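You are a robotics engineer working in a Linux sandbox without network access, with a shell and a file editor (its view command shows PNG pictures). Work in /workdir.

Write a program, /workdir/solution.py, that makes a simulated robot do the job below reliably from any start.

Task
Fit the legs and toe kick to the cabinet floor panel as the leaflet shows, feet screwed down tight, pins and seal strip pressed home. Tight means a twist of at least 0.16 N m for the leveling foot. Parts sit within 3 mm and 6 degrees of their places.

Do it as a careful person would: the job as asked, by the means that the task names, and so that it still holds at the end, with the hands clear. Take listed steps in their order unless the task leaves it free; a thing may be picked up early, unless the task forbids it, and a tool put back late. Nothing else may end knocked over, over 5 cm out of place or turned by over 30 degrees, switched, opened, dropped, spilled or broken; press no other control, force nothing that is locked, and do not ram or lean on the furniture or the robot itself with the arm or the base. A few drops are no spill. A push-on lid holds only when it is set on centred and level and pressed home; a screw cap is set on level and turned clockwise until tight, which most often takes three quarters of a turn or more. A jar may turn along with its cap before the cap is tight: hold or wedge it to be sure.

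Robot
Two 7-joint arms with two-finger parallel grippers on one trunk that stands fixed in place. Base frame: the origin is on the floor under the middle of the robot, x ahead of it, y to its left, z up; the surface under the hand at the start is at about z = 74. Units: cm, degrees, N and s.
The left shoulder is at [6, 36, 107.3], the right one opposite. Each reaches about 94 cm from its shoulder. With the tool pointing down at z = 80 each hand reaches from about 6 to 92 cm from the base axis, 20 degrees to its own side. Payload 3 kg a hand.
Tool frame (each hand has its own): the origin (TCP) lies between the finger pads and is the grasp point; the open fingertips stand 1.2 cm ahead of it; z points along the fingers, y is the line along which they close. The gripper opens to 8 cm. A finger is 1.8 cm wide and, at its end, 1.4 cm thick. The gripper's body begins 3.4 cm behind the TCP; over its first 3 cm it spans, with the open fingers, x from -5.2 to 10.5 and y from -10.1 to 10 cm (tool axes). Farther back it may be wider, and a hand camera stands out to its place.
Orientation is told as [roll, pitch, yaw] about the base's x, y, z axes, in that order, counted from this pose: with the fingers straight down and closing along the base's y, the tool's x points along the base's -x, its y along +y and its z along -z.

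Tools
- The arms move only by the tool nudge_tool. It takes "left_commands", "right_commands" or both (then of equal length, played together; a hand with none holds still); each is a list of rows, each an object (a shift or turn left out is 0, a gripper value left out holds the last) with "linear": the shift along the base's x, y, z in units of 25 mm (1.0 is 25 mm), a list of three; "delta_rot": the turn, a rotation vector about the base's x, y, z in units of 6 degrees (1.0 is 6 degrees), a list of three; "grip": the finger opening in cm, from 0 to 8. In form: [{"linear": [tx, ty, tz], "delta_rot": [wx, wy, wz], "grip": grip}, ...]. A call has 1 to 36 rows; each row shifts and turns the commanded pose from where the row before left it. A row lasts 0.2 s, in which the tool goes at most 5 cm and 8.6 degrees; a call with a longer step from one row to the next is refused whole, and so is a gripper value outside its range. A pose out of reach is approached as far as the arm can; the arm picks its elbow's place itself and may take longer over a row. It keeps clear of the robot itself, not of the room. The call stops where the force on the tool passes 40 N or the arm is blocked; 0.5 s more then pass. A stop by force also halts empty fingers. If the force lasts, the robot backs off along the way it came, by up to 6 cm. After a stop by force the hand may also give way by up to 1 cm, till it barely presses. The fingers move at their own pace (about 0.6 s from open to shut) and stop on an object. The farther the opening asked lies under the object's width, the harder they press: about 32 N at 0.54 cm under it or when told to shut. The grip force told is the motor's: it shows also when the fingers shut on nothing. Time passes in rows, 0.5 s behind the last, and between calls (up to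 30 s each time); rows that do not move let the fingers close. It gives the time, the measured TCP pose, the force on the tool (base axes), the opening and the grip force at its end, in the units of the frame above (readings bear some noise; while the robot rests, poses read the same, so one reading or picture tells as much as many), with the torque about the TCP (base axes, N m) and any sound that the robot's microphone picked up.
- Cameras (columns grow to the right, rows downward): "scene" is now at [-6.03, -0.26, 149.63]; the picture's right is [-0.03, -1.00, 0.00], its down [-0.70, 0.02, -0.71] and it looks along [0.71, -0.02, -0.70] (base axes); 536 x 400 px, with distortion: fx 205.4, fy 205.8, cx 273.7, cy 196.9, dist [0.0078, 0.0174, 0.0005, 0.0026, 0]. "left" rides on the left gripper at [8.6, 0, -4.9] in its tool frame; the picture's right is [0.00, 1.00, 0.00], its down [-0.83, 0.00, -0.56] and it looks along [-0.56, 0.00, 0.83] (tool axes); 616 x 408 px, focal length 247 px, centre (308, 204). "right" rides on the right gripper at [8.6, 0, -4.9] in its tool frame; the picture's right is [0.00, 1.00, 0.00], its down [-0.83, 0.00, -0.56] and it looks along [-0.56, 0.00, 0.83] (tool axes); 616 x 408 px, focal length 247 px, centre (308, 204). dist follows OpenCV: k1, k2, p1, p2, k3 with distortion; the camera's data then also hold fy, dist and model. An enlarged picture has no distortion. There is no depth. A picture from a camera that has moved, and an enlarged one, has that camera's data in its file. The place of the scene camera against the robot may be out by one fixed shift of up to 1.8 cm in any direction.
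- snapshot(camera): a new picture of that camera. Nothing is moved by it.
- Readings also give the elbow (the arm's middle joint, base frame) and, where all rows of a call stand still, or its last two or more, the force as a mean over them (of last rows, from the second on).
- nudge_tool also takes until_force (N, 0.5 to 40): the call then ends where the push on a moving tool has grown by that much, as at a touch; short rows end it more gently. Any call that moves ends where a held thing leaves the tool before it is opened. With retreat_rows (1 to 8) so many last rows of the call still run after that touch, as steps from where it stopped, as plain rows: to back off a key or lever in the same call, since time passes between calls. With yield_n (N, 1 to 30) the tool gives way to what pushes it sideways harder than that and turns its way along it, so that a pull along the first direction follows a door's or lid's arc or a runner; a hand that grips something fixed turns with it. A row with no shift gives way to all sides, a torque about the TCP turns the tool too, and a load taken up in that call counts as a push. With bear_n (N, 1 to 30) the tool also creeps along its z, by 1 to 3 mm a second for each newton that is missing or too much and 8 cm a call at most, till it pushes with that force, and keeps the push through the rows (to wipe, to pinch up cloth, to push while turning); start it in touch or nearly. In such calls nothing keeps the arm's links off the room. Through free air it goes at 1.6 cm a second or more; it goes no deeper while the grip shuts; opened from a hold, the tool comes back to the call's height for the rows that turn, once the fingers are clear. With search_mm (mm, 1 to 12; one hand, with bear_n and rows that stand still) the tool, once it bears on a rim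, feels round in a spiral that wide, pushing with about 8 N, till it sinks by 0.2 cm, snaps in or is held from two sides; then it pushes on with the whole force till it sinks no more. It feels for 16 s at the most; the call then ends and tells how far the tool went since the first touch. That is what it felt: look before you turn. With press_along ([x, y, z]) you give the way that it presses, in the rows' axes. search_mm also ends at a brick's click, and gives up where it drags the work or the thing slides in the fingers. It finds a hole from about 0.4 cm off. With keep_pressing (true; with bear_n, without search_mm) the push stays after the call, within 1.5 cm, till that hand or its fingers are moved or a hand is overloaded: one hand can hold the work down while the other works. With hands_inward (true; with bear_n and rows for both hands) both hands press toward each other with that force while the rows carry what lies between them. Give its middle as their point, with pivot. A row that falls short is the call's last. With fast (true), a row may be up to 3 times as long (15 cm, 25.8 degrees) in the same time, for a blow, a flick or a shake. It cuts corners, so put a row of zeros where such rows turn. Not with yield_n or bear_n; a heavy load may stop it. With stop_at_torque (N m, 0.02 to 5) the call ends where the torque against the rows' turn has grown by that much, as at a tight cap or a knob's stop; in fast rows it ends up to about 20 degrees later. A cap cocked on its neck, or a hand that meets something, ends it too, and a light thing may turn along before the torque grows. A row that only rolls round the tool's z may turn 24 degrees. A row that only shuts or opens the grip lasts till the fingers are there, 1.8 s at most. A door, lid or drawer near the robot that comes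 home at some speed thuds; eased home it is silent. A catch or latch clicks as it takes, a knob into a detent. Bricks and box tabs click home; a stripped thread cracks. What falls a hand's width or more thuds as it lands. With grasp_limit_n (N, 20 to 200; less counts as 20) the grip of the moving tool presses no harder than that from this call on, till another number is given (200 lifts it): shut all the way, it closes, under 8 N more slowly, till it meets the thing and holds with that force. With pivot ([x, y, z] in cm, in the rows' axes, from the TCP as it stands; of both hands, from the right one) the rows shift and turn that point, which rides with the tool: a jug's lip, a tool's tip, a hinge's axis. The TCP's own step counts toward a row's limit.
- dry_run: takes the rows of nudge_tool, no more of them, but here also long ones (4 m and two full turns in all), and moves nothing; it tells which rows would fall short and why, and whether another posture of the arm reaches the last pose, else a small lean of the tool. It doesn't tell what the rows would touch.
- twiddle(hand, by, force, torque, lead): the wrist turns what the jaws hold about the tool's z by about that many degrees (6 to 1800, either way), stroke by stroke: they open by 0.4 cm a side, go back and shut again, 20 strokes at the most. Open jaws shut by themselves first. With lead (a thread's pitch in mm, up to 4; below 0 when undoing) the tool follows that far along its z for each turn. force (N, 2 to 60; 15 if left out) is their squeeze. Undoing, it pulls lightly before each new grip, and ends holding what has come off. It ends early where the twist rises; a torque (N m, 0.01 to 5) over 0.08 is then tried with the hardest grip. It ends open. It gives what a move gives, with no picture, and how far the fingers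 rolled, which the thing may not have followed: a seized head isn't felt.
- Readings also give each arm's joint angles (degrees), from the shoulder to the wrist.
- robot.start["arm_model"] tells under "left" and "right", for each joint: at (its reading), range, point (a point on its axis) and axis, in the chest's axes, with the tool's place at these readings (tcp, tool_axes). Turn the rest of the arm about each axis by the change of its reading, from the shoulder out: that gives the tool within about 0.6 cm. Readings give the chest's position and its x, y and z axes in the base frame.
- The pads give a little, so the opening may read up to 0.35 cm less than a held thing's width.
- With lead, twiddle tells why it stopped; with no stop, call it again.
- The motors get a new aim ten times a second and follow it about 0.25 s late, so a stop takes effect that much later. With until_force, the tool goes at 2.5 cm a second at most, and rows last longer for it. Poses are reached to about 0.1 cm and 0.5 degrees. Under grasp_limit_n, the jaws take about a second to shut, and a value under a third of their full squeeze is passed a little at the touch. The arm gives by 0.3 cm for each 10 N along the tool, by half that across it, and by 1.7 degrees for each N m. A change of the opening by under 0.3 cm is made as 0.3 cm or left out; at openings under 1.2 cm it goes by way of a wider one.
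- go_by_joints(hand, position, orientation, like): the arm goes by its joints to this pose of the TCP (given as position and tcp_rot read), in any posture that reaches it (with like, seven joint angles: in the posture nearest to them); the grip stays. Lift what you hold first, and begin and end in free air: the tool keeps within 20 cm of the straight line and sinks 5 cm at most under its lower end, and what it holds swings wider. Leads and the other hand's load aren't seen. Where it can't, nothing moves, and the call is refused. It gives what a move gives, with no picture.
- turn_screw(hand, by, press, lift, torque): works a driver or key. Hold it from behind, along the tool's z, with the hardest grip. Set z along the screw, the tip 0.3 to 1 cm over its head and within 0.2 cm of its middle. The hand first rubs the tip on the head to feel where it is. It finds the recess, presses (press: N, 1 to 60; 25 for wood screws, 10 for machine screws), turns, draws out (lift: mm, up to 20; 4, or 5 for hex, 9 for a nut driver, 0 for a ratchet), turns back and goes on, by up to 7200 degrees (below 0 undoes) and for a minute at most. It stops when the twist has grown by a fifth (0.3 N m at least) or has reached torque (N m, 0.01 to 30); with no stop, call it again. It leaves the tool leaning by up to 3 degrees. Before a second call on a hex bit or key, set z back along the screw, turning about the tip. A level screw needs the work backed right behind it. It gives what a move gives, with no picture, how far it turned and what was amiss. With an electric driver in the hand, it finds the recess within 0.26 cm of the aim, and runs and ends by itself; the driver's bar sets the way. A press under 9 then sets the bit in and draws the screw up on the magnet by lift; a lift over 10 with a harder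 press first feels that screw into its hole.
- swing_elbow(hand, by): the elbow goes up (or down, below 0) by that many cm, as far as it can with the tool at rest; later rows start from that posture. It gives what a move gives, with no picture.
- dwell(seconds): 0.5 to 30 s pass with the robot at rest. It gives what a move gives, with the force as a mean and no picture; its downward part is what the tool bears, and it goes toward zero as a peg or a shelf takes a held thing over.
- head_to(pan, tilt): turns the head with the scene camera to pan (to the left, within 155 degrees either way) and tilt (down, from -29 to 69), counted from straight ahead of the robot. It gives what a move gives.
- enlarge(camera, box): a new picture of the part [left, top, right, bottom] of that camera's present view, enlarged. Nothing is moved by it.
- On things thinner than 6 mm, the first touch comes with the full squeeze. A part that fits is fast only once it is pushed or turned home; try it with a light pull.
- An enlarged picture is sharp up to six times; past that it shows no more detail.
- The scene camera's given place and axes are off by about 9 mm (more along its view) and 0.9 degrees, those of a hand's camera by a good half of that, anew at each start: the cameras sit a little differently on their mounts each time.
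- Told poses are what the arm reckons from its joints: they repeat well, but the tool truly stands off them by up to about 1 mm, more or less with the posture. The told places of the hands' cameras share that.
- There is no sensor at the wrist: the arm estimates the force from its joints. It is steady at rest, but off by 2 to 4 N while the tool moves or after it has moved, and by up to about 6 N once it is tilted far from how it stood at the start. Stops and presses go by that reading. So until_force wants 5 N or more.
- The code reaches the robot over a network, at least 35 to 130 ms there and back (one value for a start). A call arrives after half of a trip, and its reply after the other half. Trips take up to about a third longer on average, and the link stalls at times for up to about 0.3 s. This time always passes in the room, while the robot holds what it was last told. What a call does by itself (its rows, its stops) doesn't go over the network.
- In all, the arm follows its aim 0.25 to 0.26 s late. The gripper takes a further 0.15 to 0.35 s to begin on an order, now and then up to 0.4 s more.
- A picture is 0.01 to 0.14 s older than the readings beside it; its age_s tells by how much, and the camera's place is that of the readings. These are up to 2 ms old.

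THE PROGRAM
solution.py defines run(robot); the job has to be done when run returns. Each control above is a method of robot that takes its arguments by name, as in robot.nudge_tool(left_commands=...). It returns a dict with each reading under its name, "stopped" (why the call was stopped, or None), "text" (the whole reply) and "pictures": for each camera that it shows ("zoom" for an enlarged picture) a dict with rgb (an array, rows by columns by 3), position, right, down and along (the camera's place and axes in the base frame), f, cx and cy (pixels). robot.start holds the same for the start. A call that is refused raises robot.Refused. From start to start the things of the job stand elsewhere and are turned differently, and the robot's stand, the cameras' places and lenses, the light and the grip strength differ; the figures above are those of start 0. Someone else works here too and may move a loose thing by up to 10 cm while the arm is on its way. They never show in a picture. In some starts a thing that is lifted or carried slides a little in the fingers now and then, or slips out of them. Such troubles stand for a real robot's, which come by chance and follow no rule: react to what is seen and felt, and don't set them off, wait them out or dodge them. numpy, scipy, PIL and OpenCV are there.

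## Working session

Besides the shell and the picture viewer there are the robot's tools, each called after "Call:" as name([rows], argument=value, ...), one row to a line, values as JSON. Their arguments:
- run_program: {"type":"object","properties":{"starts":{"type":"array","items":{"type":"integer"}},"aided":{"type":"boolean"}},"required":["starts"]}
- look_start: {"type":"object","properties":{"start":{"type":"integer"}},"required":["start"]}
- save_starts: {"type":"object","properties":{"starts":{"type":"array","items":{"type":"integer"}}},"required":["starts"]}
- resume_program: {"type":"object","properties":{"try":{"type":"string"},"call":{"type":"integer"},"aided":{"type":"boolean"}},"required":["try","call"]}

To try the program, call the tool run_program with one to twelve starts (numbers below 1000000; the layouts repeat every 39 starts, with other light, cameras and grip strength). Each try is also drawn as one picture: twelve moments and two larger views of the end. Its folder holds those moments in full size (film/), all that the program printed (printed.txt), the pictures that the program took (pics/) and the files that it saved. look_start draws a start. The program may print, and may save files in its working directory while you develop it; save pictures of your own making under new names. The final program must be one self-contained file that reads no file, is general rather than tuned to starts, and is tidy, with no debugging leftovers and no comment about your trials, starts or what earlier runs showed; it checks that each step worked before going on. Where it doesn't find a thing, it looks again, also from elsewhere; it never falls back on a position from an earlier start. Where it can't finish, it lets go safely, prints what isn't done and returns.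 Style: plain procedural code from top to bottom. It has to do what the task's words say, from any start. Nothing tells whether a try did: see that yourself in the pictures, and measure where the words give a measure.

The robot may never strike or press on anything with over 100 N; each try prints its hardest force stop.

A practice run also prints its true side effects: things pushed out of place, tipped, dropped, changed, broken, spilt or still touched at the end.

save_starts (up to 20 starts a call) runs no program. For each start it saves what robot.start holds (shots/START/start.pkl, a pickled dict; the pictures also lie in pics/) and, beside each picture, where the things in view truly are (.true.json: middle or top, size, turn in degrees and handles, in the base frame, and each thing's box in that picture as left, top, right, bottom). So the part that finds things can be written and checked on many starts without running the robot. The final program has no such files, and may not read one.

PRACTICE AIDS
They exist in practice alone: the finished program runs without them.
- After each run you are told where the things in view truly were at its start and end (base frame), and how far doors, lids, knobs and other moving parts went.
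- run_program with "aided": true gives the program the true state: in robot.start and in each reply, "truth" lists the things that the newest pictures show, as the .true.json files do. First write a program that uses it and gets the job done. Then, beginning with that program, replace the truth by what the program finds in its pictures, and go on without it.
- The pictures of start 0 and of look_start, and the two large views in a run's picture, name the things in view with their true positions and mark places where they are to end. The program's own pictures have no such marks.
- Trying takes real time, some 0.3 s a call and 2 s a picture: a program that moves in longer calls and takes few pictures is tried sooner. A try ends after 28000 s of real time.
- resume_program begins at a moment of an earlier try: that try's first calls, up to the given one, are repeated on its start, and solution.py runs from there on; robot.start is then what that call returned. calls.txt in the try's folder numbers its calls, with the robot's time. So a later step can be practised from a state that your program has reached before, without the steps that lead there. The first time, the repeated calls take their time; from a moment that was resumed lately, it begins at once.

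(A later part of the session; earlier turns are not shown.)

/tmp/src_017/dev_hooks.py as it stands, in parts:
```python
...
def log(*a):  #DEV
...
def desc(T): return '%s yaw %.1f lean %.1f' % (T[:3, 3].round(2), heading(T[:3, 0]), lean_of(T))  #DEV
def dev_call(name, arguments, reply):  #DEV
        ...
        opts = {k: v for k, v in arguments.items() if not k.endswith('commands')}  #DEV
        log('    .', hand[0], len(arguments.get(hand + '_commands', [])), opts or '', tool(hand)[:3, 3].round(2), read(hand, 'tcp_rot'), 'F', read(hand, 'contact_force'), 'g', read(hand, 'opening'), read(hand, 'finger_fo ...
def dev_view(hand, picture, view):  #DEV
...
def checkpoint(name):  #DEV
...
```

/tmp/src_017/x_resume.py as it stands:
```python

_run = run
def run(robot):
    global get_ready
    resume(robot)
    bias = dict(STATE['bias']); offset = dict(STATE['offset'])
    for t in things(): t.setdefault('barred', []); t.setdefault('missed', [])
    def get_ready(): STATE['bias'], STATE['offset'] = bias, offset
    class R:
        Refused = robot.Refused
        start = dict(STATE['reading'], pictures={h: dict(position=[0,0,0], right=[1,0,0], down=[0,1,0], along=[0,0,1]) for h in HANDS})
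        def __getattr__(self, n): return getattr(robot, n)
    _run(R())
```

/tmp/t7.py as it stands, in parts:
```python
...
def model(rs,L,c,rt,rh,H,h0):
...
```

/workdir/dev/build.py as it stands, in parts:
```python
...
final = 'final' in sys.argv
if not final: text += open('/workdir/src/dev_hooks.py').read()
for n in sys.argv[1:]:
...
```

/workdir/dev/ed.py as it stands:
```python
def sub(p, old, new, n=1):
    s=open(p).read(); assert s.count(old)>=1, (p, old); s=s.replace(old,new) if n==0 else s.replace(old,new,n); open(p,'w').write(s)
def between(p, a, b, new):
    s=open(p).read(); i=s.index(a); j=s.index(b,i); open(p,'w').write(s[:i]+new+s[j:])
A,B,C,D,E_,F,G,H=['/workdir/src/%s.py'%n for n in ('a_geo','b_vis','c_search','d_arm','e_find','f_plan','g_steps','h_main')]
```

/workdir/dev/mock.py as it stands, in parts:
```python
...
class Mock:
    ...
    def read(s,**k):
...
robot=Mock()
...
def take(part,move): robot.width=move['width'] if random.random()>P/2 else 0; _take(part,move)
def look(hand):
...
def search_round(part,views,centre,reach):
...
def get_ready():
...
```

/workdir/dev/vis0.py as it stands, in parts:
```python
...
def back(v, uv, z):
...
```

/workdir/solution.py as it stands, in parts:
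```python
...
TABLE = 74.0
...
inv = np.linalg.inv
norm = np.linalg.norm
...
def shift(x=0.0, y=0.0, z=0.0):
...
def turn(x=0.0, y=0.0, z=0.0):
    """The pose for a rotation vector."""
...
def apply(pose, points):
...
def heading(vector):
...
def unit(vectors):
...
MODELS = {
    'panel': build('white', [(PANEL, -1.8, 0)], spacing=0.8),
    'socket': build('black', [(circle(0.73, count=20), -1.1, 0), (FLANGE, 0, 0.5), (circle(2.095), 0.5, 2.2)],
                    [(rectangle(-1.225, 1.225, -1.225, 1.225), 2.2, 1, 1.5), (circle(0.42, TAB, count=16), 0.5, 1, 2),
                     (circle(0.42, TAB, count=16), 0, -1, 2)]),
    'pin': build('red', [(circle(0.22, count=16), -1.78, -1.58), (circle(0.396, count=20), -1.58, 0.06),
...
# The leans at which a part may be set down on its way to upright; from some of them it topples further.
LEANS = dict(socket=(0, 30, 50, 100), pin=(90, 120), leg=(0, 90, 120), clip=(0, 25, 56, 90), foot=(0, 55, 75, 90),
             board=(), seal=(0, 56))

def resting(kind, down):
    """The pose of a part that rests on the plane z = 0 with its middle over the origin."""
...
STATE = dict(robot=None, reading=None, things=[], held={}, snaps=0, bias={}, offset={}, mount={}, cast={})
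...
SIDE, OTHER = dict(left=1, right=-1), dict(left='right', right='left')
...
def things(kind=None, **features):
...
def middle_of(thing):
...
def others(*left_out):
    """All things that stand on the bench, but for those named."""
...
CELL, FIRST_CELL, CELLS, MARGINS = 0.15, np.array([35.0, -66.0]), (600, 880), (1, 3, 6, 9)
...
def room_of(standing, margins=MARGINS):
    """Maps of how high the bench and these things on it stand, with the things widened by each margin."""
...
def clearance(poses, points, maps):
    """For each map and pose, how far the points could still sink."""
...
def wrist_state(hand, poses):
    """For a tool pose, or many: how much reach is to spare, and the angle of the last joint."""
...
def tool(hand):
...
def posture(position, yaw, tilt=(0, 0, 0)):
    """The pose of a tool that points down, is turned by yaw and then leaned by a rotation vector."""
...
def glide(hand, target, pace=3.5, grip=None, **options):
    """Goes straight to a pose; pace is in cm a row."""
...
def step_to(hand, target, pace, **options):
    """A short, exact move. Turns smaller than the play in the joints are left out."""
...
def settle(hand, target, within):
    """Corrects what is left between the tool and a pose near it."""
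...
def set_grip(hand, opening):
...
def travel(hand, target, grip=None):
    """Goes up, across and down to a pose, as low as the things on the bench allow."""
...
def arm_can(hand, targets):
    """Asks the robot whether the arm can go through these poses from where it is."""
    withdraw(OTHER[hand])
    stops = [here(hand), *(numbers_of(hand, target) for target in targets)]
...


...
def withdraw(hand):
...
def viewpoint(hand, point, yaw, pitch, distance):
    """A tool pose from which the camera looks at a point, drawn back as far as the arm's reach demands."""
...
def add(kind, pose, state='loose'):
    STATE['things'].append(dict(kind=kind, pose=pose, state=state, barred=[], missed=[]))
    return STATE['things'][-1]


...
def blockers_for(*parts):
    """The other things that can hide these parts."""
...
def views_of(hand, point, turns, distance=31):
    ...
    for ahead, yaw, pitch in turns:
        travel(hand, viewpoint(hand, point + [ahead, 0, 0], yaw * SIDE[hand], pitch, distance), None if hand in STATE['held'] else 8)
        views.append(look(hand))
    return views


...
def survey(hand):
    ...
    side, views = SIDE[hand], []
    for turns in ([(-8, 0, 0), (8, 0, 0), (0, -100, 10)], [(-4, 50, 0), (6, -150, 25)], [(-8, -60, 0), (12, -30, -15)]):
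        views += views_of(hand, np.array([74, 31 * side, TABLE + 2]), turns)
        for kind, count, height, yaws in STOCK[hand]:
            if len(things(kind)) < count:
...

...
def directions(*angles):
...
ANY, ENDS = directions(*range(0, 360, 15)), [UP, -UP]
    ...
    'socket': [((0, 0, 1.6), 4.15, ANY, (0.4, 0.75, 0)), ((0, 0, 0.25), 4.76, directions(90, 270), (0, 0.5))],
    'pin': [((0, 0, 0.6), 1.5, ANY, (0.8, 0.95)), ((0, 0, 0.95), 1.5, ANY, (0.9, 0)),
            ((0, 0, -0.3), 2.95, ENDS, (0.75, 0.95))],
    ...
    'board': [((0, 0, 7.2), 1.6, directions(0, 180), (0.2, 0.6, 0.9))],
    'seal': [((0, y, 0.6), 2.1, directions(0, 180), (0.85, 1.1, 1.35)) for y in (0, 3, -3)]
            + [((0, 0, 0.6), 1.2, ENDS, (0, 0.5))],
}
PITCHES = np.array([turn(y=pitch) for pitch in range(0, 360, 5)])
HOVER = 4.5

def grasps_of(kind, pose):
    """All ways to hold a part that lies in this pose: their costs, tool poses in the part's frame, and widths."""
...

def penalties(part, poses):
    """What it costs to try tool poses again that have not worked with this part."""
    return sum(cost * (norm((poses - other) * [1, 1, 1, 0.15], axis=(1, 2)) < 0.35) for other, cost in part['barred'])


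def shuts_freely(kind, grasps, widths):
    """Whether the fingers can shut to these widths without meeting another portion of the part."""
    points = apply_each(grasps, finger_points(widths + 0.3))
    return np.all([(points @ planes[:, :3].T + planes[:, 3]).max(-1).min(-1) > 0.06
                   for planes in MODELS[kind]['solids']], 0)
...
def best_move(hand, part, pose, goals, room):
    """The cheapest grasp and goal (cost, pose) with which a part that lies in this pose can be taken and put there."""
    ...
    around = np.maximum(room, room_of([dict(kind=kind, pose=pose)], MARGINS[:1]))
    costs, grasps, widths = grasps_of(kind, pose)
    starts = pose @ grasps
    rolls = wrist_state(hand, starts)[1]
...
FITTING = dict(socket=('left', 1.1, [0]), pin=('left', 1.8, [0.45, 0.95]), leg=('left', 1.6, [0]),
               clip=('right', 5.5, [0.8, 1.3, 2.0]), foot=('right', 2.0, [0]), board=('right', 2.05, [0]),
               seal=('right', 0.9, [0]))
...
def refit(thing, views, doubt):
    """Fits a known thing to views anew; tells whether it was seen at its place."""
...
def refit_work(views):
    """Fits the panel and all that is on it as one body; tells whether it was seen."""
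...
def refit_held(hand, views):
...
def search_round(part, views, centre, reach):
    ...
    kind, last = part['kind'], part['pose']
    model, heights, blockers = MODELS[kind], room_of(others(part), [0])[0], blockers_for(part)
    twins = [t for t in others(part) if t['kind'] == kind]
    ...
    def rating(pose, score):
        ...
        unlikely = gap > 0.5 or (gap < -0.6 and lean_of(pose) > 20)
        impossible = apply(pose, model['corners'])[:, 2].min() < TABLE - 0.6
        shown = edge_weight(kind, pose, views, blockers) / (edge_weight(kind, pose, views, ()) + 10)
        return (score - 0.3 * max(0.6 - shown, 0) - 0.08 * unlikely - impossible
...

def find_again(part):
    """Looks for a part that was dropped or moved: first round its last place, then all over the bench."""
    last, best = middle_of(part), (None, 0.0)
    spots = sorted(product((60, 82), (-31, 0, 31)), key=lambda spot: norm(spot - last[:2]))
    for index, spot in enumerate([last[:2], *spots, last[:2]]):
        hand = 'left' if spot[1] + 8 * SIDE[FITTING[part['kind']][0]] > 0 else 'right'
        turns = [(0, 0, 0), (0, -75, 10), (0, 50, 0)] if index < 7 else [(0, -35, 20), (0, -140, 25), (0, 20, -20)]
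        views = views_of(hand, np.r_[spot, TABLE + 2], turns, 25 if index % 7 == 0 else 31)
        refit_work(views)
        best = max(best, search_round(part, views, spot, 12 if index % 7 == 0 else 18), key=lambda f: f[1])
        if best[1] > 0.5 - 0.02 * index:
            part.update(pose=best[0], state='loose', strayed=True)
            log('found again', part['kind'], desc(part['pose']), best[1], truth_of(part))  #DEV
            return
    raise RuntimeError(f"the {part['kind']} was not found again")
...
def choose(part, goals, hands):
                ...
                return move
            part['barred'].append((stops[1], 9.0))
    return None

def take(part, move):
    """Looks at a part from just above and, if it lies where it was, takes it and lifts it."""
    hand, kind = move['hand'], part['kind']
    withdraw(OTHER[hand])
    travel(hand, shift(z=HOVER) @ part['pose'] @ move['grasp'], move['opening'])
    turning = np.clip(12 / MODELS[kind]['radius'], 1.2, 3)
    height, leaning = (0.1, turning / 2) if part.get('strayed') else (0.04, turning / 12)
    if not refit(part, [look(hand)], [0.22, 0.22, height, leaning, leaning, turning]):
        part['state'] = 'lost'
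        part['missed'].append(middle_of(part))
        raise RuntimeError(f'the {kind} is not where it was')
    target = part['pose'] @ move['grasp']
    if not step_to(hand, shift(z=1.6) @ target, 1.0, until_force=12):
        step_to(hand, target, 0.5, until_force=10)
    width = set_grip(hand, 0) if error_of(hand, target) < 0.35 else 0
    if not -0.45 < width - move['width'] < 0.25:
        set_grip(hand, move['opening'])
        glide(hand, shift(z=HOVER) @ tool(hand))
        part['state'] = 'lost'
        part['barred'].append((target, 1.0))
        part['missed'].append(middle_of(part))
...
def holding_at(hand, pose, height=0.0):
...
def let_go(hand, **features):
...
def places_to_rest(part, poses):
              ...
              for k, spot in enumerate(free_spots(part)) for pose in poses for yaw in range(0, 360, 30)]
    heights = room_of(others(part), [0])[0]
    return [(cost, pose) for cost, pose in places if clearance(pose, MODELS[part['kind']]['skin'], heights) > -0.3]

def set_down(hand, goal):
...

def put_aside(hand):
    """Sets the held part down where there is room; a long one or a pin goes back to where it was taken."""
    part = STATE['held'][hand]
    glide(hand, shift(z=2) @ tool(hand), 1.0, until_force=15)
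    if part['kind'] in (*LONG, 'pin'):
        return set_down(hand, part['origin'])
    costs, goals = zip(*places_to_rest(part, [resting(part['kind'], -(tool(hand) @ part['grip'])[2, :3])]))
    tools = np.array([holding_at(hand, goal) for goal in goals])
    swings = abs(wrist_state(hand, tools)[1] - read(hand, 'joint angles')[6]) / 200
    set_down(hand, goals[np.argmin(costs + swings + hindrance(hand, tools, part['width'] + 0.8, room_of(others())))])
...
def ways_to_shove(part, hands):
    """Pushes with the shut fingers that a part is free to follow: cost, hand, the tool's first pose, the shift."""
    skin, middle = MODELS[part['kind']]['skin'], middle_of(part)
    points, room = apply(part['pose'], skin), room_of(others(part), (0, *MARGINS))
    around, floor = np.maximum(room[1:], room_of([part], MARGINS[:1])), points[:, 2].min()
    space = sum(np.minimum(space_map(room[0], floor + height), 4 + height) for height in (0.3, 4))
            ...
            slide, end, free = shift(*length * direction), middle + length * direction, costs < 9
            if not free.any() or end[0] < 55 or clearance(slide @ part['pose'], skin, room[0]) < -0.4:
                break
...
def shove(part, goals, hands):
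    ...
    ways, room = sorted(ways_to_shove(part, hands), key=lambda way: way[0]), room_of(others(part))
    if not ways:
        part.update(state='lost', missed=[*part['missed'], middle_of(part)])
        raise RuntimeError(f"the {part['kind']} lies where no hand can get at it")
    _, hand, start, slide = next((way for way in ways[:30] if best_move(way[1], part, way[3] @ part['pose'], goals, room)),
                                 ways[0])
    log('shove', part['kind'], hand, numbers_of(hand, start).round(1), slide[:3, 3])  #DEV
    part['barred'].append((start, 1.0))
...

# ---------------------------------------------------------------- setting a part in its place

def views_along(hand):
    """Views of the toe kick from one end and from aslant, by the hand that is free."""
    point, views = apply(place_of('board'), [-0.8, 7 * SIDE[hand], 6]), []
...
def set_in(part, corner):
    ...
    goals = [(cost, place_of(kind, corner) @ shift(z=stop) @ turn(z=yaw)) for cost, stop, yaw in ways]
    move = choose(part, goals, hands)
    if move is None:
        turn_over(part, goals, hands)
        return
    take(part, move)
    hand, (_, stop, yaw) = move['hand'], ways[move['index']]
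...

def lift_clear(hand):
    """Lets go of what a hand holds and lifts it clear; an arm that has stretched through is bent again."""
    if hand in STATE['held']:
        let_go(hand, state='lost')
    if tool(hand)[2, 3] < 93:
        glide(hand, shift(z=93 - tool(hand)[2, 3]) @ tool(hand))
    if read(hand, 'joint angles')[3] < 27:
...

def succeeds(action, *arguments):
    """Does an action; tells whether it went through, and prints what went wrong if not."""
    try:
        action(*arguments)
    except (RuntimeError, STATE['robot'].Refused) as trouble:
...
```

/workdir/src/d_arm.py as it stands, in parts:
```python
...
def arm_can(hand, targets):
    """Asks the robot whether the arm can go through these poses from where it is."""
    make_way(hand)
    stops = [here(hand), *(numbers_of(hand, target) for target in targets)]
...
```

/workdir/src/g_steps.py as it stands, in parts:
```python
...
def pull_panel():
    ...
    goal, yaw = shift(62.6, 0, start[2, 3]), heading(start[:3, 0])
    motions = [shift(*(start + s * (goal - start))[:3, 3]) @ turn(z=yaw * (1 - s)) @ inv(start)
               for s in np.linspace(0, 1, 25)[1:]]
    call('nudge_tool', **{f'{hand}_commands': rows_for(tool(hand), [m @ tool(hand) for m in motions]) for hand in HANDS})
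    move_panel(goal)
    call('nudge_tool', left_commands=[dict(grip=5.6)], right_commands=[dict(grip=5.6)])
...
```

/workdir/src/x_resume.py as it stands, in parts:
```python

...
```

```bash
cd /workdir; cat > /tmp/e.py <<'E'
exec(open('/workdir/dev/ed.py').read())
sub(G, 'withdraw(OTHER[hand])', 'make_way(hand)', 0)
sub(E_, 'withdraw(OTHER[hand])', 'make_way(hand)', 0)
sub(E_, '''        travel(hand, viewpoint(hand, point + [ahead, 0, 0], yaw * SIDE[hand], pitch, distance), None if hand in STATE['held'] else 8)
''', '''        pose = viewpoint(hand, point + [ahead, 0, 0], yaw * SIDE[hand], pitch, distance)
        travel(hand, pose, None if hand in STATE['held'] else 8)
''')
sub(E_, "dict(kind=kind, pose=pose, state=state, barred=[], missed=[])", "dict(kind=kind, pose=pose, home=pose, state=state, holds=kind, barred=[], missed=[])")
sub(E_, '''    for turns in ([(-8, 0, 0), (8, 0, 0), (0, -100, 10)], [(-4, 50, 0), (6, -150, 25)], [(-8, -60, 0), (12, -30, -15)]):
''', '''    for turns in ([(-8, 0, 0), (8, 0, 0), (0, -100, 10)], [(-4, 50, 0), (6, -150, 25)],
                  [(-8, -60, 0), (12, -30, -15)]):
''')
# ---- planner
sub(F, "((0, 0, 0.95), 1.5, ANY, (0.9, 0)),", "((0, 0, 0.95), 1.5, ANY, (0.9, 0, 1.2)),")
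sub(F, '''            + [((0, 0, 0.6), 1.2, ENDS, (0, 0.5))],
}''', '''            + [((0, 0, 0.6), 1.2, ENDS, (0, 0.5))],
    'seal end': [((0, y, 0.6), width, closings, (0.85, 1.1)) for y in (9, -9, 12, -12)
                 for width, closings in ((2.1, directions(0, 180)), (1.2, ENDS))],
}''')
sub(F, "    costs, grasps, widths = grasps_of(kind, pose)\n", "    costs, grasps, widths = grasps_of(part['holds'], pose)\n")
between(F, 'def penalties', '\n\n\ndef shuts_freely', '''def penalties(part, poses):
    """What it costs to try tool poses like those that have not worked with this part."""
    return sum(cost * np.maximum(0, 1 - norm((poses - other) * [1, 1, 1, 0.15], axis=(1, 2)))
               for other, cost in part['barred'])''')
sub(G, "part['barred'].append((stops[1], 9.0))", "part['barred'].append((stops[1], 16.0))")
# ---- search
sub(G, "model, heights, blockers = MODELS[kind], room_of(others(part), [0])[0], blockers_for(part)",
       "model, heights, blockers = MODELS[kind], room_of(others(part, *things('leaflet')), [0])[0], blockers_for(part)")
sub(G, "        impossible = apply(pose, model['corners'])[:, 2].min() < TABLE - 0.6\n",
       "        impossible = gap > 1.5 or middle[0] < 47 or apply(pose, model['corners'])[:, 2].min() < TABLE - 0.6\n")
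between(G, 'def find_again', "            part.update(pose=best[0]", '''def find_again(part):
    """Looks for a part that was dropped or moved: first round its last place, then all over the bench."""
    last, best, swing = middle_of(part), (None, 0.0), -35 * (len(part['missed']) % 3)
    spots = sorted(product((60, 82), (-31, 0, 31)), key=lambda spot: norm(spot - last[:2]))
    enough = 0.43 if MODELS[part['kind']]['colour'] in ('red', 'yellow') else 0.5
    for index, spot in enumerate([last[:2], *spots, last[:2]]):
        hand = 'left' if spot[1] + 8 * SIDE[FITTING[part['kind']][0]] > 0 else 'right'
        turns = [(0, 0), (-75, 10), (50, 0)] if index < 7 else [(-35, 20), (-110, 25), (20, -20)]
        views = views_of(hand, np.r_[spot, TABLE + 2], [(0, yaw + swing, pitch) for yaw, pitch in turns],
                         25 if index % 7 == 0 else 31)
        refit_work(views)
        best = max(best, search_round(part, views, spot, 13 if index % 7 == 0 else 18), key=lambda f: f[1])
        if best[1] > max(enough - 0.02 * index, 0.38):
''')
# ---- taking
between(G, 'def take(part, move):', "        set_grip(hand, move['opening'])", '''def take(part, move):
    """Looks at a part from just above and, if it lies where it was, takes it and lifts it."""
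    hand, kind, planned = move['hand'], part['kind'], part['pose'] @ move['grasp']
    part['barred'].append((planned, 0.7))
    make_way(hand)
    travel(hand, shift(z=HOVER) @ planned, move['opening'])
    turning = np.clip(12 / MODELS[kind]['radius'], 1.2, 3)
    height, leaning = (0.1, turning / 2) if part.get('strayed') else (0.04, turning / 12)
    if not refit(part, [look(hand)], [0.22, 0.22, height, leaning, leaning, turning]):
        part.update(state='lost', missed=[*part['missed'], middle_of(part)])
        raise RuntimeError(f'the {kind} is not where it was')
    target = part['pose'] @ move['grasp']
    if wrist_state(hand, target)[0] < 0.1:
        target[:3, :3] = planned[:3, :3]
    if not any(step_to(hand, shift(z=rise) @ target, pace, until_force=force)
               for rise, pace, force in ((1.6, 1.0, 12), (0, 0.5, 10))):
        settle(hand, target, 0.3)
    width = set_grip(hand, 0) if norm((tool(hand) - target)[:3, 3]) < 0.45 else 0
    if not -0.45 < width - move['width'] < 0.25:
''')
sub(G, '''        part['state'] = 'lost'
        part['barred'].append((target, 1.0))
        part['missed'].append(middle_of(part))
        raise RuntimeError(f'the {kind} did not come''', '''        part.update(state='lost', missed=[*part['missed'], middle_of(part)])
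        raise RuntimeError(f'the {kind} did not come''')
# ---- putting aside
sub(G, '''    heights = room_of(others(part), [0])[0]
    return [(cost, pose) for cost, pose in places''', '''    if part['kind'] == 'seal':
        places += [(-1.0, part['home'] @ turn(z=yaw) @ pose) for pose in poses for yaw in (0, 180)]
    heights = room_of(others(part), [0])[0]
    return [(cost, pose) for cost, pose in places''')
between(G, 'def put_aside', "    tools = np.array([holding_at(hand, goal) for goal in goals])", '''def put_aside(hand):
    """Sets the held part down where there is room; the board or a pin goes back to where it was taken."""
    part = STATE['held'][hand]
    glide(hand, shift(z=2) @ tool(hand), 1.0, until_force=15)
    if part['kind'] in ('board', 'pin'):
        return set_down(hand, part['origin'])
    down = np.round(part['grip'][2, :3]) * [1, 0, 1] if part['kind'] == 'seal' else -(tool(hand) @ part['grip'])[2, :3]
    costs, goals = zip(*places_to_rest(part, [resting(part['kind'], down)]))
''')
# ---- shoving
sub(G, "            if not free.any() or end[0] < 55 or clearance(slide @ part['pose'], skin, room[0]) < -0.4:", "            if not free.any() or end[0] < 55 or clearance(slide, core, room[0]) < -0.4:")
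sub(G, '''    skin, middle = MODELS[part['kind']]['skin'], middle_of(part)
    points, room = apply(part['pose'], skin), room_of(others(part), (0, *MARGINS))
''', '''    middle, points = middle_of(part), apply(part['pose'], MODELS[part['kind']]['skin'])
    core, room = points - 0.4 * unit((points - middle) * [1, 1, 0]), room_of(others(part), (0, *MARGINS))
''')
between(G, "    if not ways:\n        part.update(state='lost'", "    log('shove'", '''    if not ways or part['kind'] == 'board':
        part.update(state='lost', missed=[*part['missed'], middle_of(part)])
        raise RuntimeError(f"the {part['kind']} lies where no hand can get at it")
    useful = (way for way in ways[:80] if any(best_move(h, part, way[3] @ part['pose'], goals, room) for h in hands))
    _, hand, start, slide = next(useful, ways[0])
''')
sub(G, '''

# ---------------------------------------------------------------- setting a part in its place
''', '''

def roll_of(seal):
    """How far round the held seal the hand is from the seal's back, in quarter turns."""
    return round(heading([-seal['grip'][2, 2], seal['grip'][2, 0]]) / 90)


def hand_over(giver):
    """Passes the seal to the other hand, which takes its free end a quarter turn nearer to its back."""
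    seal, taker = STATE['held'][giver], OTHER[giver]
    end, roll = np.sign(inv(seal['grip'])[1, 3]), 90 * roll_of(seal)
    new_roll = roll - 90 * np.sign(roll)
    pose = shift(60, 0, 97) @ turn(z=0 if end == SIDE[giver] else 180) @ turn(y=(roll + new_roll) / 2)
    travel(giver, holding_at(giver, pose))
    grasp = shift(0, -9 * end, 0.6) @ turn(y=-new_roll) @ posture([0, 0, 0.85], 90 * end)
    width, target = 1.2 if new_roll % 180 else 2.1, tool(giver) @ seal['grip'] @ grasp
    travel(taker, target @ shift(z=-5), 5.5)
    refit_held(giver, [look(taker)])
    step_to(taker, seal['pose'] @ grasp, 0.8, until_force=10)
    if not -0.45 < set_grip(taker, 0) - width < 0.4:
        set_grip(taker, 5.5)
        glide(taker, target @ shift(z=-5))
        raise RuntimeError('the seal could not be passed to the other hand')
    STATE['held'] = {taker: seal}
    seal.update(grip=inv(grasp), width=width)
    set_grip(giver, 5.5)
    glide(giver, tool(giver) @ shift(z=-6))
    withdraw(giver)
    return taker


def right_seal(seal, hands):
    """Takes a seal that has rolled over or lies hemmed in by one end, and lays it upright where it first lay."""
    seal['holds'] = 'seal end'
    places = places_to_rest(seal, [resting('seal', np.round(-seal['pose'][2, :3] * [1, 0, 1]))])
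    move = choose(seal, places, hands)
    if move is None:
        return shove(seal, places, hands)
    take(seal, move)
    hand = move['hand']
    while hand == 'left' or roll_of(seal):
        hand = hand_over(hand)
    put_aside(hand)


# ---------------------------------------------------------------- setting a part in its place
''')
sub(G, '''    move = choose(part, goals, hands)
    if move is None:
        turn_over(part, goals, hands)
        return
''', '''    part['holds'] = kind
    move = choose(part, goals, hands)
    if move is None:
        return right_seal(part, hands) if kind == 'seal' else turn_over(part, goals, hands)
''')
sub(A, '''LEANS = dict(socket=(0, 30, 50, 100), pin=(90, 120), leg=(0, 90, 120), clip=(0, 25, 56, 90), foot=(0, 55, 75, 90),
             board=(), seal=(0, 56))''', '''LEANS = dict(socket=(0, 30, 50, 100), pin=(90, 120), leg=(0, 90, 120), clip=(0, 25, 56, 90), foot=(0, 55, 75, 90),
             board=())''')
sub(F, '''    'seal': [((0, y, 0.6), 2.1, directions(0, 180), (0.85, 1.1, 1.35)) for y in (0, 3, -3)]
            + [((0, 0, 0.6), 1.2, ENDS, (0, 0.5))],
''', '''    'seal': [((0, y, 0.6), 2.1, directions(0, 180), (0.85, 1.1, 1.35)) for y in (0, 3, -3)],
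''')
# ---- main
between(H, 'def lift_clear', '\n\n\ndef succeeds', '''def lift_clear(hand):
    """Lets go of what a hand still holds and lifts it clear."""
    if hand in STATE['held']:
        let_go(hand, state='lost')
    if tool(hand)[2, 3] < 93:
        glide(hand, shift(z=93 - tool(hand)[2, 3]) @ tool(hand))''')
sub('/workdir/src/dev_hooks.py', "read(hand, 'finger_force'), extra or '')", "read(hand, 'finger_force'), 'q', read(hand, 'joint angles').round().astype(int), extra or '')")
E
python3 /tmp/e.py; python3 dev/build.py h_main final; awk 'length>120{print FILENAME": "FNR": "length}' solution.py; sed -n 1,60p dev/mock.py | cut -c1-170
```

```text
1839 lines
solution.py: 1738: 121
# logic test with a kinematic stand-in for the robot and for vision; troubles are thrown in at random
exec(open('/workdir/dev/off2.py').read())
import random, io, traceback
seed=int(sys.argv[1]); P=float(sys.argv[2]); random.seed(seed)
DEV['log']=open('/tmp/mock%d.log'%seed,'w'); checkpoint=lambda n: log('CP',n)
dev_call=lambda *a:None; truth_of=lambda p:None
class Mock:
    class Refused(Exception): pass
    def __init__(s):
        s.T={h:posture([48,38*SIDE[h],103],0) for h in HANDS}; s.g={h:8.0 for h in HANDS}; s.n=0; s.width=0
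        s.start=dict(s.read(),pictures={h:dict(zip(('right','down','along','position'),(s.T[h]@MOUNT)[:3].T)) for h in HANDS})
    def read(s,**k):
        r=dict(time=s.n,stopped=None); s.n+=1
        for h in HANDS:
            r.update({h+'_position':s.T[h][:3,3].copy(),h+'_tcp_rot':Rotation.from_matrix((s.T[h]@DOWN)[:3,:3]).as_euler('xyz',degrees=True),h+'_joint angles':[0,0,0,90,0
        r.update(k); return r
    def nudge_tool(s,left_commands=None,right_commands=None,**o):
        k={}
        for h,rows in (('left',left_commands),('right',right_commands)):
            if rows is None: continue
            assert 1<=len(rows)<=36
            if o.get('until_force',0) in (24,38): k['heard']='snap'; rows=[dict(linear=[0,0,-1/2.5])]
            if o.get('until_force') in (9,8,14) and random.random()<P: rows=rows[:1]
            for r in rows:
                l=np.array(r.get('linear',[0,0,0]))*2.5; w=np.array(r.get('delta_rot',[0,0,0]))*6
                assert norm(l)<=5 and norm(w)<=8.6,(l,w)
                s.T[h]=shift(*(s.T[h][:3,3]+l))@turn(*w)@shift(*-s.T[h][:3,3])@s.T[h]
                if 'grip' in r: assert 0<=r['grip']<=8; s.g[h]=r['grip'] or s.width; s.width*=r['grip']>0
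                assert wrist_state(h,s.T[h])[0]>-0.3,('reach',s.T[h][:3,3])
            if h in STATE['held'] and random.random()<P/8: k['stopped']='the held thing left the tool'
        return s.read(**k)
    def twiddle(s,**k): return s.read(stopped='torque' if random.random()>P else 'other')
    def dry_run(s,**k): return dict(text='')
    def go_by_joints(s,**k): return s.read()
robot=Mock()
_take=take
def take(part,move): robot.width=move['width'] if random.random()>P/2 else 0; _take(part,move)
def look(hand):
    for holder, part in STATE['held'].items(): part['pose'] = tool(holder) @ part['grip']
def fit_group(*a,**k): return np.eye(4), (0.6 if random.random()>P/2 else 0.1)
def fit_closely(kind,pose,*a,**k): return pose,(0.6 if random.random()>P/2 else 0.1)
def search_panel(v): return panel()['pose'],0.6
def search_round(part,views,centre,reach):
    kind=part['kind']
    if 'corner' in part and norm(part['pose'][:3,3]-place_of(kind,part['corner'])[:3,3])<0.5: return part['pose'],0.6
    for _ in range(100):
        spot=random.choice(free_spots(part)); down=random.choice(DOWNS[kind]) if kind not in LONG else (0,0,-1)
        p=shift(*spot)@shift(random.uniform(-2,2),random.uniform(-2,2))@turn(z=random.uniform(0,360) if kind not in LONG else 90)@resting(kind,down)
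        if kind in LONG: p=HOME[kind]
        if not overlaps(kind,p,others(part)): break
    log('LIES',kind,down,desc(p)); return p,0.6
def get_ready():
    s,n=pickle.load(open('/workdir/runs/012_start%d/cp_socket0.pkl'%random.choice((2,4,5)),'rb'))
    for t in s['things']: add(t['kind'],t['pose'],t['state'])
    global HOME; HOME={k:things(k)[0]['pose'] for k in LONG}
t=time.time(); run(robot); print('calls',robot.n,'s',round(time.time()-t))
```

```bash
cd /workdir; python3 - <<'E'
exec(open('/workdir/dev/ed.py').read())
sub(G, '''    call('nudge_tool', **{f'{hand}_commands': rows_for(tool(hand), [m @ tool(hand) for m in motions]) for hand in HANDS})
''','''    call('nudge_tool', **{f'{hand}_commands': rows_for(tool(hand), motions @ tool(hand)) for hand in HANDS})
''')
sub(G, '''    motions = [shift(*(start + s * (goal - start))[:3, 3]) @ turn(z=yaw * (1 - s)) @ inv(start)
               for s in np.linspace(0, 1, 25)[1:]]
''','''    motions = np.array([shift(*(start + s * (goal - start))[:3, 3]) @ turn(z=yaw * (1 - s)) @ inv(start)
                        for s in np.linspace(0, 1, 25)[1:]])
''')
E
cat > src/x_seal.py <<'E'


# practice harness: the seal is rolled over and has to be righted
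import random
def run(robot):
    rng = random.Random(int(robot.start['pictures']['scene']['rgb'].sum()))
    STATE.update(robot=robot, reading=robot.start)
    for hand in HANDS:
        STATE['bias'][hand] = (camera_of(robot.start['pictures'][hand]) @ inv(MOUNT))[:3, 3] - read(hand, 'position')
        STATE['offset'][hand] = np.zeros(3)
    get_ready()
    board, seal = things('board')[0], things('seal')[0]
    move = choose(board, [(0, panel()['pose'] @ shift(0, 0) @ turn(z=y)) for y in (0, 180)], ['right'])
    take(board, move); set_down('right', move['goal']); board['state'] = 'fixed'
    for round_ in range(3):
        try:
            seal['holds'] = 'seal'
            move = choose(seal, [(0, seal['pose'])], ['right']); take(seal, move)
            lean = rng.uniform(65, 95) if round_ else 70
            travel('right', shift(70, -30, 88) @ turn(z=rng.uniform(-10, 25)) @ DOWN)
            glide('right', shift(*tool('right')[:3, 3]) @ turn(x=lean) @ shift(*-tool('right')[:3, 3]) @ tool('right'))
            STATE['held'].pop('right'); seal.update(pose=tool('right') @ seal['grip'], state='lost')
            set_grip('right', 5); log('DROPPED', lean); glide('right', shift(z=8) @ tool('right'))
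        except RuntimeError as e:
            log('TROUBLE setup', e); free_hands()
        for k in range(5):
            try:
                find_again(seal); checkpoint('seal%d_%d' % (round_, k))
                if lean_of(seal['pose']) < 20 and (k or round_): break
                right_seal(seal, ['right', 'left'])
            except (RuntimeError, robot.Refused) as e:
                log('TROUBLE', e); free_hands()
        print(round_, k, desc(seal['pose']))
        if seal['state'] != 'loose' or lean_of(seal['pose']) > 20: break
    for hand in HANDS: succeeds(withdraw, hand)
E
python3 dev/build.py h_main x_seal; (python3 dev/mock.py 1 0.1; python3 dev/mock.py 2 0.15) 2>&1 | tail -30 | cut -c1-200
```

```text
1939 lines
the socket is not where it was
the socket slipped out of the fingers
the socket is not where it was
the socket is not where it was
the pin slipped out of the fingers
the leg slipped out of the fingers
the leg is not where it was
the clip is not where it was
the clip slipped out of the fingers
the clip slipped out of the fingers
the clip is not where it was
Not done: far right clip, far left foot, far right foot, near left foot, near right foot, board, seal.
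calls 366 s 59
the pin slipped out of the fingers
the seal slipped out of the fingers
Done.
calls 334 s 6
```

Call:
run_program(starts=[1,4,6,10,14,17])

```text
start 1: the program ran to its end; ended at 702 s after 211 calls; force stops 0; side effects: none; picture: runs/021_start1/film.png
truly, at the start (base frame, cm): cabinet floor panel middle [76.4, 0.2, 74.9], turned -90.0 degrees; leg socket middle [59.5, 34.4, 77.1], turned -90.0 degrees; cabinet leg middle [92.2, 40.6, 77.6], turned -110.0 degrees; leg socket middle [59.4, 22.9, 77.1], turned -90.0 degrees; cabinet leg middle [81.8, 35.8, 77.6], turned -69.0 degrees; leg socket middle [67.5, 34.4, 77.1], turned -90.0 degrees; cabinet leg middle [89.9, 29.8, 77.6], turned -77.0 degrees; leg socket middle [67.4, 22.9, 77.1], turned -90.0 degrees; cabinet leg middle [82.1, 21.4, 77.6], turned -53.0 degrees; toe kick clip middle [87.5, -34.9, 75.7], turned -71.0 degrees; toe kick clip middle [84.9, -44.0, 75.7], turned -83.0 degrees; toe kick board middle [70.3, -22.4, 78.7], turned 3.0 degrees; locking pin middle [74.5, 36.5, 76.3], turned -90.0 degrees; leveling foot middle [57.9, -35.3, 76.3], turned -86.0 degrees; locking pin middle [74.5, 31.0, 76.3], turned -90.0 degrees; leveling foot middle [58.5, -43.5, 76.3], turned -86.0 degrees
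truly, at the end (base frame, cm): cabinet floor panel middle [76.4, 0.2, 74.9], turned -90.0 degrees; leg socket middle [59.5, 34.4, 77.1], turned -90.0 degrees; cabinet leg middle [92.2, 40.6, 77.6], turned -110.0 degrees; leg socket middle [59.4, 22.9, 77.1], turned -90.0 degrees; cabinet leg middle [81.8, 35.8, 77.6], turned -69.0 degrees; leg socket middle [67.5, 34.4, 77.1], turned -90.0 degrees; cabinet leg middle [89.9, 29.8, 77.6], turned -77.0 degrees; leg socket middle [67.4, 22.9, 77.1], turned -90.0 degrees; cabinet leg middle [82.1, 21.4, 77.6], turned -53.0 degrees; toe kick clip middle [87.5, -34.9, 75.7], turned -71.0 degrees; toe kick clip middle [84.9, -44.0, 75.7], turned -83.0 degrees; toe kick board middle [77.0, 0.0, 79.9], turned 89.0 degrees; leveling foot middle [57.9, -35.3, 76.3], turned -86.0 degrees; leveling foot middle [58.5, -43.5, 76.3], turned -86.0 degrees; leveling foot middle [66.4, -34.7, 76.3], turned -86.0 degrees; locking pin middle [74.4, 20.0, 76.3], turned -90.0 degrees
0 2 [ 72.39 -28.51  74.05] yaw -92.1 lean 1.2
1 2 [ 72.44 -28.08  74.04] yaw 88.9 lean 0.8
2 0 [ 71.04 -29.2   74.04] yaw 93.7 lean 1.1

start 4: the program ran to its end; ended at 803 s after 236 calls; force stops 0; side effects: none; picture: runs/021_start4/film.png
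truly, at the start (base frame, cm): cabinet floor panel middle [72.8, 0.5, 74.9], turned -89.0 degrees; leg socket middle [59.7, 37.5, 77.1], turned -96.0 degrees; cabinet leg middle [89.2, 29.4, 77.6], turned -98.0 degrees; leg socket middle [58.5, 26.0, 77.1], turned -96.0 degrees; cabinet leg middle [82.1, 33.1, 77.6], turned -65.0 degrees; leg socket middle [67.7, 36.6, 77.1], turned -96.0 degrees; cabinet leg middle [93.5, 23.4, 77.6], turned -50.0 degrees; leg socket middle [66.4, 25.1, 77.1], turned -96.0 degrees; cabinet leg middle [82.7, 26.1, 77.6], turned -88.0 degrees; toe kick clip middle [79.5, -34.3, 75.7], turned -115.0 degrees; toe kick clip middle [77.7, -43.2, 75.7], turned -87.0 degrees; toe kick board middle [68.8, -22.7, 78.7], turned 1.0 degrees; locking pin middle [74.9, 37.9, 76.3], turned -96.0 degrees; leveling foot middle [58.5, -35.7, 76.3], turned -85.0 degrees; locking pin middle [74.3, 32.5, 76.3], turned -96.0 degrees; leveling foot middle [59.2, -43.9, 76.3], turned -85.0 degrees
truly, at the end (base frame, cm): cabinet floor panel middle [72.8, 0.5, 74.9], turned -89.0 degrees; leg socket middle [59.7, 37.5, 77.1], turned -96.0 degrees; cabinet leg middle [89.2, 29.4, 77.6], turned -98.0 degrees; leg socket middle [58.5, 26.0, 77.1], turned -96.0 degrees; cabinet leg middle [82.1, 33.1, 77.6], turned -65.0 degrees; leg socket middle [67.7, 36.6, 77.1], turned -96.0 degrees; cabinet leg middle [93.5, 23.4, 77.6], turned -50.0 degrees; leg socket middle [66.4, 25.1, 77.1], turned -96.0 degrees; cabinet leg middle [82.7, 26.1, 77.6], turned -88.0 degrees; toe kick clip middle [79.5, -34.3, 75.7], turned -115.0 degrees; toe kick clip middle [77.7, -43.2, 75.7], turned -87.0 degrees; toe kick board middle [73.4, 0.5, 79.9], turned 91.0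 degrees; leveling foot middle [58.5, -35.7, 76.3], turned -85.0 degrees; leveling foot middle [59.2, -43.9, 76.3], turned -85.0 degrees; leveling foot middle [66.9, -35.0, 76.3], turned -85.0 degrees; leveling foot middle [67.6, -43.1, 76.3], turned -85.0 degrees
0 2 [ 72.93 -27.7   74.07] yaw 88.6 lean 0.5
1 4 [ 72.83 -27.78  75.42] yaw 89.4 lean 179.8

start 6: the program ran to its end; ended at 718 s after 217 calls; force stops 0; side effects: none; picture: runs/021_start6/film.png
truly, at the start (base frame, cm): cabinet floor panel middle [72.7, 1.3, 74.9], turned -86.0 degrees; leg socket middle [61.1, 36.3, 77.1], turned -85.0 degrees; cabinet leg middle [93.1, 32.9, 77.6], turned -60.0 degrees; leg socket middle [62.1, 24.8, 77.1], turned -85.0 degrees; cabinet leg middle [91.8, 25.6, 77.6], turned -110.0 degrees; leg socket middle [69.1, 36.9, 77.1], turned -85.0 degrees; cabinet leg middle [83.3, 31.7, 77.6], turned -92.0 degrees; leg socket middle [70.1, 25.5, 77.1], turned -85.0 degrees; cabinet leg middle [84.1, 22.2, 77.6], turned -77.0 degrees; toe kick clip middle [90.0, -34.6, 75.7], turned -84.0 degrees; toe kick clip middle [77.2, -41.3, 75.7], turned -81.0 degrees; toe kick board middle [74.4, -22.1, 78.7], turned -3.0 degrees; locking pin middle [75.9, 39.7, 76.3], turned -85.0 degrees; leveling foot middle [58.0, -35.1, 76.3], turned -96.0 degrees; locking pin middle [76.4, 34.2, 76.3], turned -85.0 degrees; leveling foot middle [57.1, -43.3, 76.3], turned -96.0 degrees
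truly, at the end (base frame, cm): cabinet floor panel middle [72.7, 1.3, 74.9], turned -86.0 degrees; leg socket middle [61.1, 36.3, 77.1], turned -85.0 degrees; cabinet leg middle [93.1, 32.9, 77.6], turned -60.0 degrees; leg socket middle [62.1, 24.8, 77.1], turned -85.0 degrees; cabinet leg middle [91.8, 25.6, 77.6], turned -110.0 degrees; leg socket middle [69.1, 36.9, 77.1], turned -85.0 degrees; cabinet leg middle [83.3, 31.7, 77.6], turned -92.0 degrees; leg socket middle [70.1, 25.5, 77.1], turned -85.0 degrees; cabinet leg middle [84.1, 22.2, 77.6], turned -77.0 degrees; toe kick clip middle [90.0, -34.6, 75.7], turned -84.0 degrees; toe kick clip middle [77.2, -41.3, 75.7], turned -81.0 degrees; toe kick board middle [73.3, 0.9, 79.9], turned 93.0 degrees; leveling foot middle [58.0, -35.1, 76.3], turned -96.0 degrees; leveling foot middle [57.1, -43.3, 76.3], turned -96.0 degrees; leveling foot middle [66.4, -36.0, 76.3], turned -96.0 degrees; leveling foot middle [65.6, -44.2, 76.3], turned -96.0 degrees
0 2 [ 78.64 -27.86  74.07] yaw 87.6 lean 2.7
1 0 [ 70.02 -28.71  74.  ] yaw 91.6 lean 2.9
2 2 [ 78.58 -27.83  74.01] yaw 87.6 lean 1.7

start 10: the program ran to its end; ended at 729 s after 228 calls; force stops 0; side effects: none; picture: runs/021_start10/film.png
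truly, at the start (base frame, cm): cabinet floor panel middle [73.7, -0.7, 74.9], turned -84.0 degrees; leg socket middle [59.6, 38.6, 77.1], turned -84.0 degrees; cabinet leg middle [83.7, 42.9, 77.6], turned -106.0 degrees; leg socket middle [60.8, 27.2, 77.1], turned -84.0 degrees; cabinet leg middle [94.8, 28.9, 77.6], turned -126.0 degrees; leg socket middle [67.6, 39.4, 77.1], turned -84.0 degrees; cabinet leg middle [83.5, 31.5, 77.6], turned -78.0 degrees; leg socket middle [68.8, 28.0, 77.1], turned -84.0 degrees; cabinet leg middle [84.9, 22.2, 77.6], turned -91.0 degrees; toe kick clip middle [82.9, -34.9, 75.7], turned -78.0 degrees; toe kick clip middle [90.8, -35.8, 75.7], turned -74.0 degrees; toe kick board middle [72.7, -22.1, 78.7], turned 0.0 degrees; locking pin middle [74.4, 42.3, 76.3], turned -84.0 degrees; leveling foot middle [61.4, -34.4, 76.3], turned -88.0 degrees; locking pin middle [74.9, 36.8, 76.3], turned -84.0 degrees; leveling foot middle [61.8, -42.6, 76.3], turned -88.0 degrees
truly, at the end (base frame, cm): cabinet floor panel middle [73.7, -0.7, 74.9], turned -84.0 degrees; leg socket middle [59.6, 38.6, 77.1], turned -84.0 degrees; cabinet leg middle [83.7, 42.9, 77.6], turned -106.0 degrees; leg socket middle [60.8, 27.2, 77.1], turned -84.0 degrees; cabinet leg middle [94.8, 28.9, 77.6], turned -126.0 degrees; leg socket middle [67.6, 39.4, 77.1], turned -84.0 degrees; cabinet leg middle [83.5, 31.5, 77.6], turned -78.0 degrees; leg socket middle [68.8, 28.0, 77.1], turned -84.0 degrees; cabinet leg middle [84.9, 22.2, 77.6], turned -91.0 degrees; toe kick clip middle [82.5, -36.0, 75.7], turned -100.0 degrees; toe kick clip middle [90.8, -35.8, 75.7], turned -74.0 degrees; toe kick board middle [74.1, -0.6, 79.9], turned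 96.0 degrees; leveling foot middle [61.4, -34.4, 76.3], turned -88.0 degrees; leveling foot middle [61.8, -42.6, 76.3], turned -88.0 degrees; leveling foot middle [69.9, -34.1, 76.3], turned -88.0 degrees; leveling foot middle [70.3, -42.3, 76.3], turned -88.0 degrees
0 2 [ 73.1  -28.47  74.03] yaw 89.8 lean 1.4
1 1 [ 73.07 -28.34  74.05] yaw 90.3 lean 1.6
2 1 [ 73.1  -28.33  73.96] yaw 91.0 lean 1.5

start 14: the program ran to its end; ended at 374 s after 116 calls; force stops 0; side effects: none; picture: runs/021_start14/film.png
truly, at the start (base frame, cm): cabinet floor panel middle [75.6, 0.1, 74.9], turned -86.0 degrees; leg socket middle [60.0, 39.9, 77.1], turned -97.0 degrees; cabinet leg middle [90.9, 39.9, 77.6], turned -81.0 degrees; leg socket middle [58.6, 28.5, 77.1], turned -97.0 degrees; cabinet leg middle [81.3, 37.3, 77.6], turned -100.0 degrees; leg socket middle [68.0, 39.0, 77.1], turned -97.0 degrees; cabinet leg middle [81.7, 29.1, 77.6], turned -76.0 degrees; leg socket middle [66.5, 27.5, 77.1], turned -97.0 degrees; cabinet leg middle [85.3, 22.2, 77.6], turned -101.0 degrees; toe kick clip middle [78.2, -36.2, 75.7], turned -91.0 degrees; toe kick clip middle [90.9, -39.4, 75.7], turned -120.0 degrees; toe kick board middle [72.0, -22.6, 78.7], turned 1.0 degrees; locking pin middle [75.2, 40.2, 76.3], turned -97.0 degrees; leveling foot middle [61.2, -33.9, 76.3], turned -89.0 degrees; locking pin middle [74.5, 34.8, 76.3], turned -97.0 degrees; leveling foot middle [61.3, -42.1, 76.3], turned -89.0 degrees
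truly, at the end (base frame, cm): cabinet floor panel middle [75.6, 0.1, 74.9], turned -86.0 degrees; leg socket middle [60.0, 39.9, 77.1], turned -97.0 degrees; cabinet leg middle [90.9, 39.9, 77.6], turned -81.0 degrees; leg socket middle [58.6, 28.5, 77.1], turned -97.0 degrees; cabinet leg middle [81.3, 37.3, 77.6], turned -100.0 degrees; leg socket middle [68.0, 39.0, 77.1], turned -97.0 degrees; cabinet leg middle [81.7, 29.1, 77.6], turned -76.0 degrees; leg socket middle [66.5, 27.5, 77.1], turned -97.0 degrees; cabinet leg middle [85.3, 22.2, 77.6], turned -101.0 degrees; toe kick clip middle [78.2, -36.2, 75.7], turned -91.0 degrees; toe kick clip middle [90.9, -39.4, 75.7], turned -120.0 degrees; toe kick board middle [76.1, 0.0, 79.9], turned 94.0 degrees; locking pin middle [75.2, 40.2, 76.3], turned -97.0 degrees; leveling foot middle [61.2, -33.9, 76.3], turned -89.0 degrees; locking pin middle [74.5, 34.8, 76.3], turned -97.0 degrees; leveling foot middle [61.3, -42.1, 76.3], turned -89.0 degrees
0 1 [ 75.63 -28.35  74.07] yaw 93.7 lean 1.7
1 0 [ 69.39 -27.08  74.04] yaw 88.0 lean 1.2
2 0 [ 70.4  -27.29  74.06] yaw 91.7 lean 0.3

start 17: the program ran to its end; ended at 773 s after 233 calls; force stops 0; side effects: none; picture: runs/021_start17/film.png
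truly, at the start (base frame, cm): cabinet floor panel middle [72.7, -0.4, 74.9], turned -99.0 degrees; leg socket middle [57.9, 36.6, 77.1], turned -87.0 degrees; cabinet leg middle [95.8, 37.5, 77.6], turned -76.0 degrees; leg socket middle [58.6, 25.1, 77.1], turned -87.0 degrees; cabinet leg middle [85.0, 36.8, 77.6], turned -72.0 degrees; leg socket middle [65.9, 37.1, 77.1], turned -87.0 degrees; cabinet leg middle [89.6, 23.9, 77.6], turned -118.0 degrees; leg socket middle [66.5, 25.6, 77.1], turned -87.0 degrees; cabinet leg middle [81.0, 26.3, 77.6], turned -121.0 degrees; toe kick clip middle [81.9, -34.6, 75.7], turned -99.0 degrees; toe kick clip middle [88.8, -42.6, 75.7], turned -83.0 degrees; toe kick board middle [70.0, -22.6, 78.7], turned 2.0 degrees; locking pin middle [72.8, 39.6, 76.3], turned -87.0 degrees; leveling foot middle [58.1, -34.9, 76.3], turned -89.0 degrees; locking pin middle [73.1, 34.1, 76.3], turned -87.0 degrees; leveling foot middle [58.2, -43.1, 76.3], turned -89.0 degrees
truly, at the end (base frame, cm): cabinet floor panel middle [72.7, -0.4, 74.9], turned -99.0 degrees; leg socket middle [57.9, 36.6, 77.1], turned -87.0 degrees; cabinet leg middle [95.8, 37.5, 77.6], turned -76.0 degrees; leg socket middle [58.6, 25.1, 77.1], turned -87.0 degrees; cabinet leg middle [85.0, 36.8, 77.6], turned -72.0 degrees; leg socket middle [65.9, 37.1, 77.1], turned -87.0 degrees; cabinet leg middle [89.6, 23.9, 77.6], turned -118.0 degrees; leg socket middle [66.5, 25.6, 77.1], turned -87.0 degrees; cabinet leg middle [81.0, 26.3, 77.6], turned -121.0 degrees; toe kick clip middle [81.9, -34.6, 75.7], turned -99.0 degrees; toe kick clip middle [88.8, -42.6, 75.7], turned -83.0 degrees; toe kick board middle [73.3, -0.5, 79.9], turned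 80.0 degrees; leveling foot middle [58.1, -34.9, 76.3], turned -89.0 degrees; leveling foot middle [58.2, -43.1, 76.3], turned -89.0 degrees; leveling foot middle [66.6, -34.7, 76.3], turned -89.0 degrees; leveling foot middle [66.7, -42.9, 76.3], turned -89.0 degrees
0 2 [ 78.34 -45.23  74.02] yaw 29.8 lean 0.6
1 0 [ 69.05 -28.71  74.13] yaw 95.6 lean 1.2
2 3 [ 78.63 -44.96  74.06] yaw 30.0 lean 0.7
```

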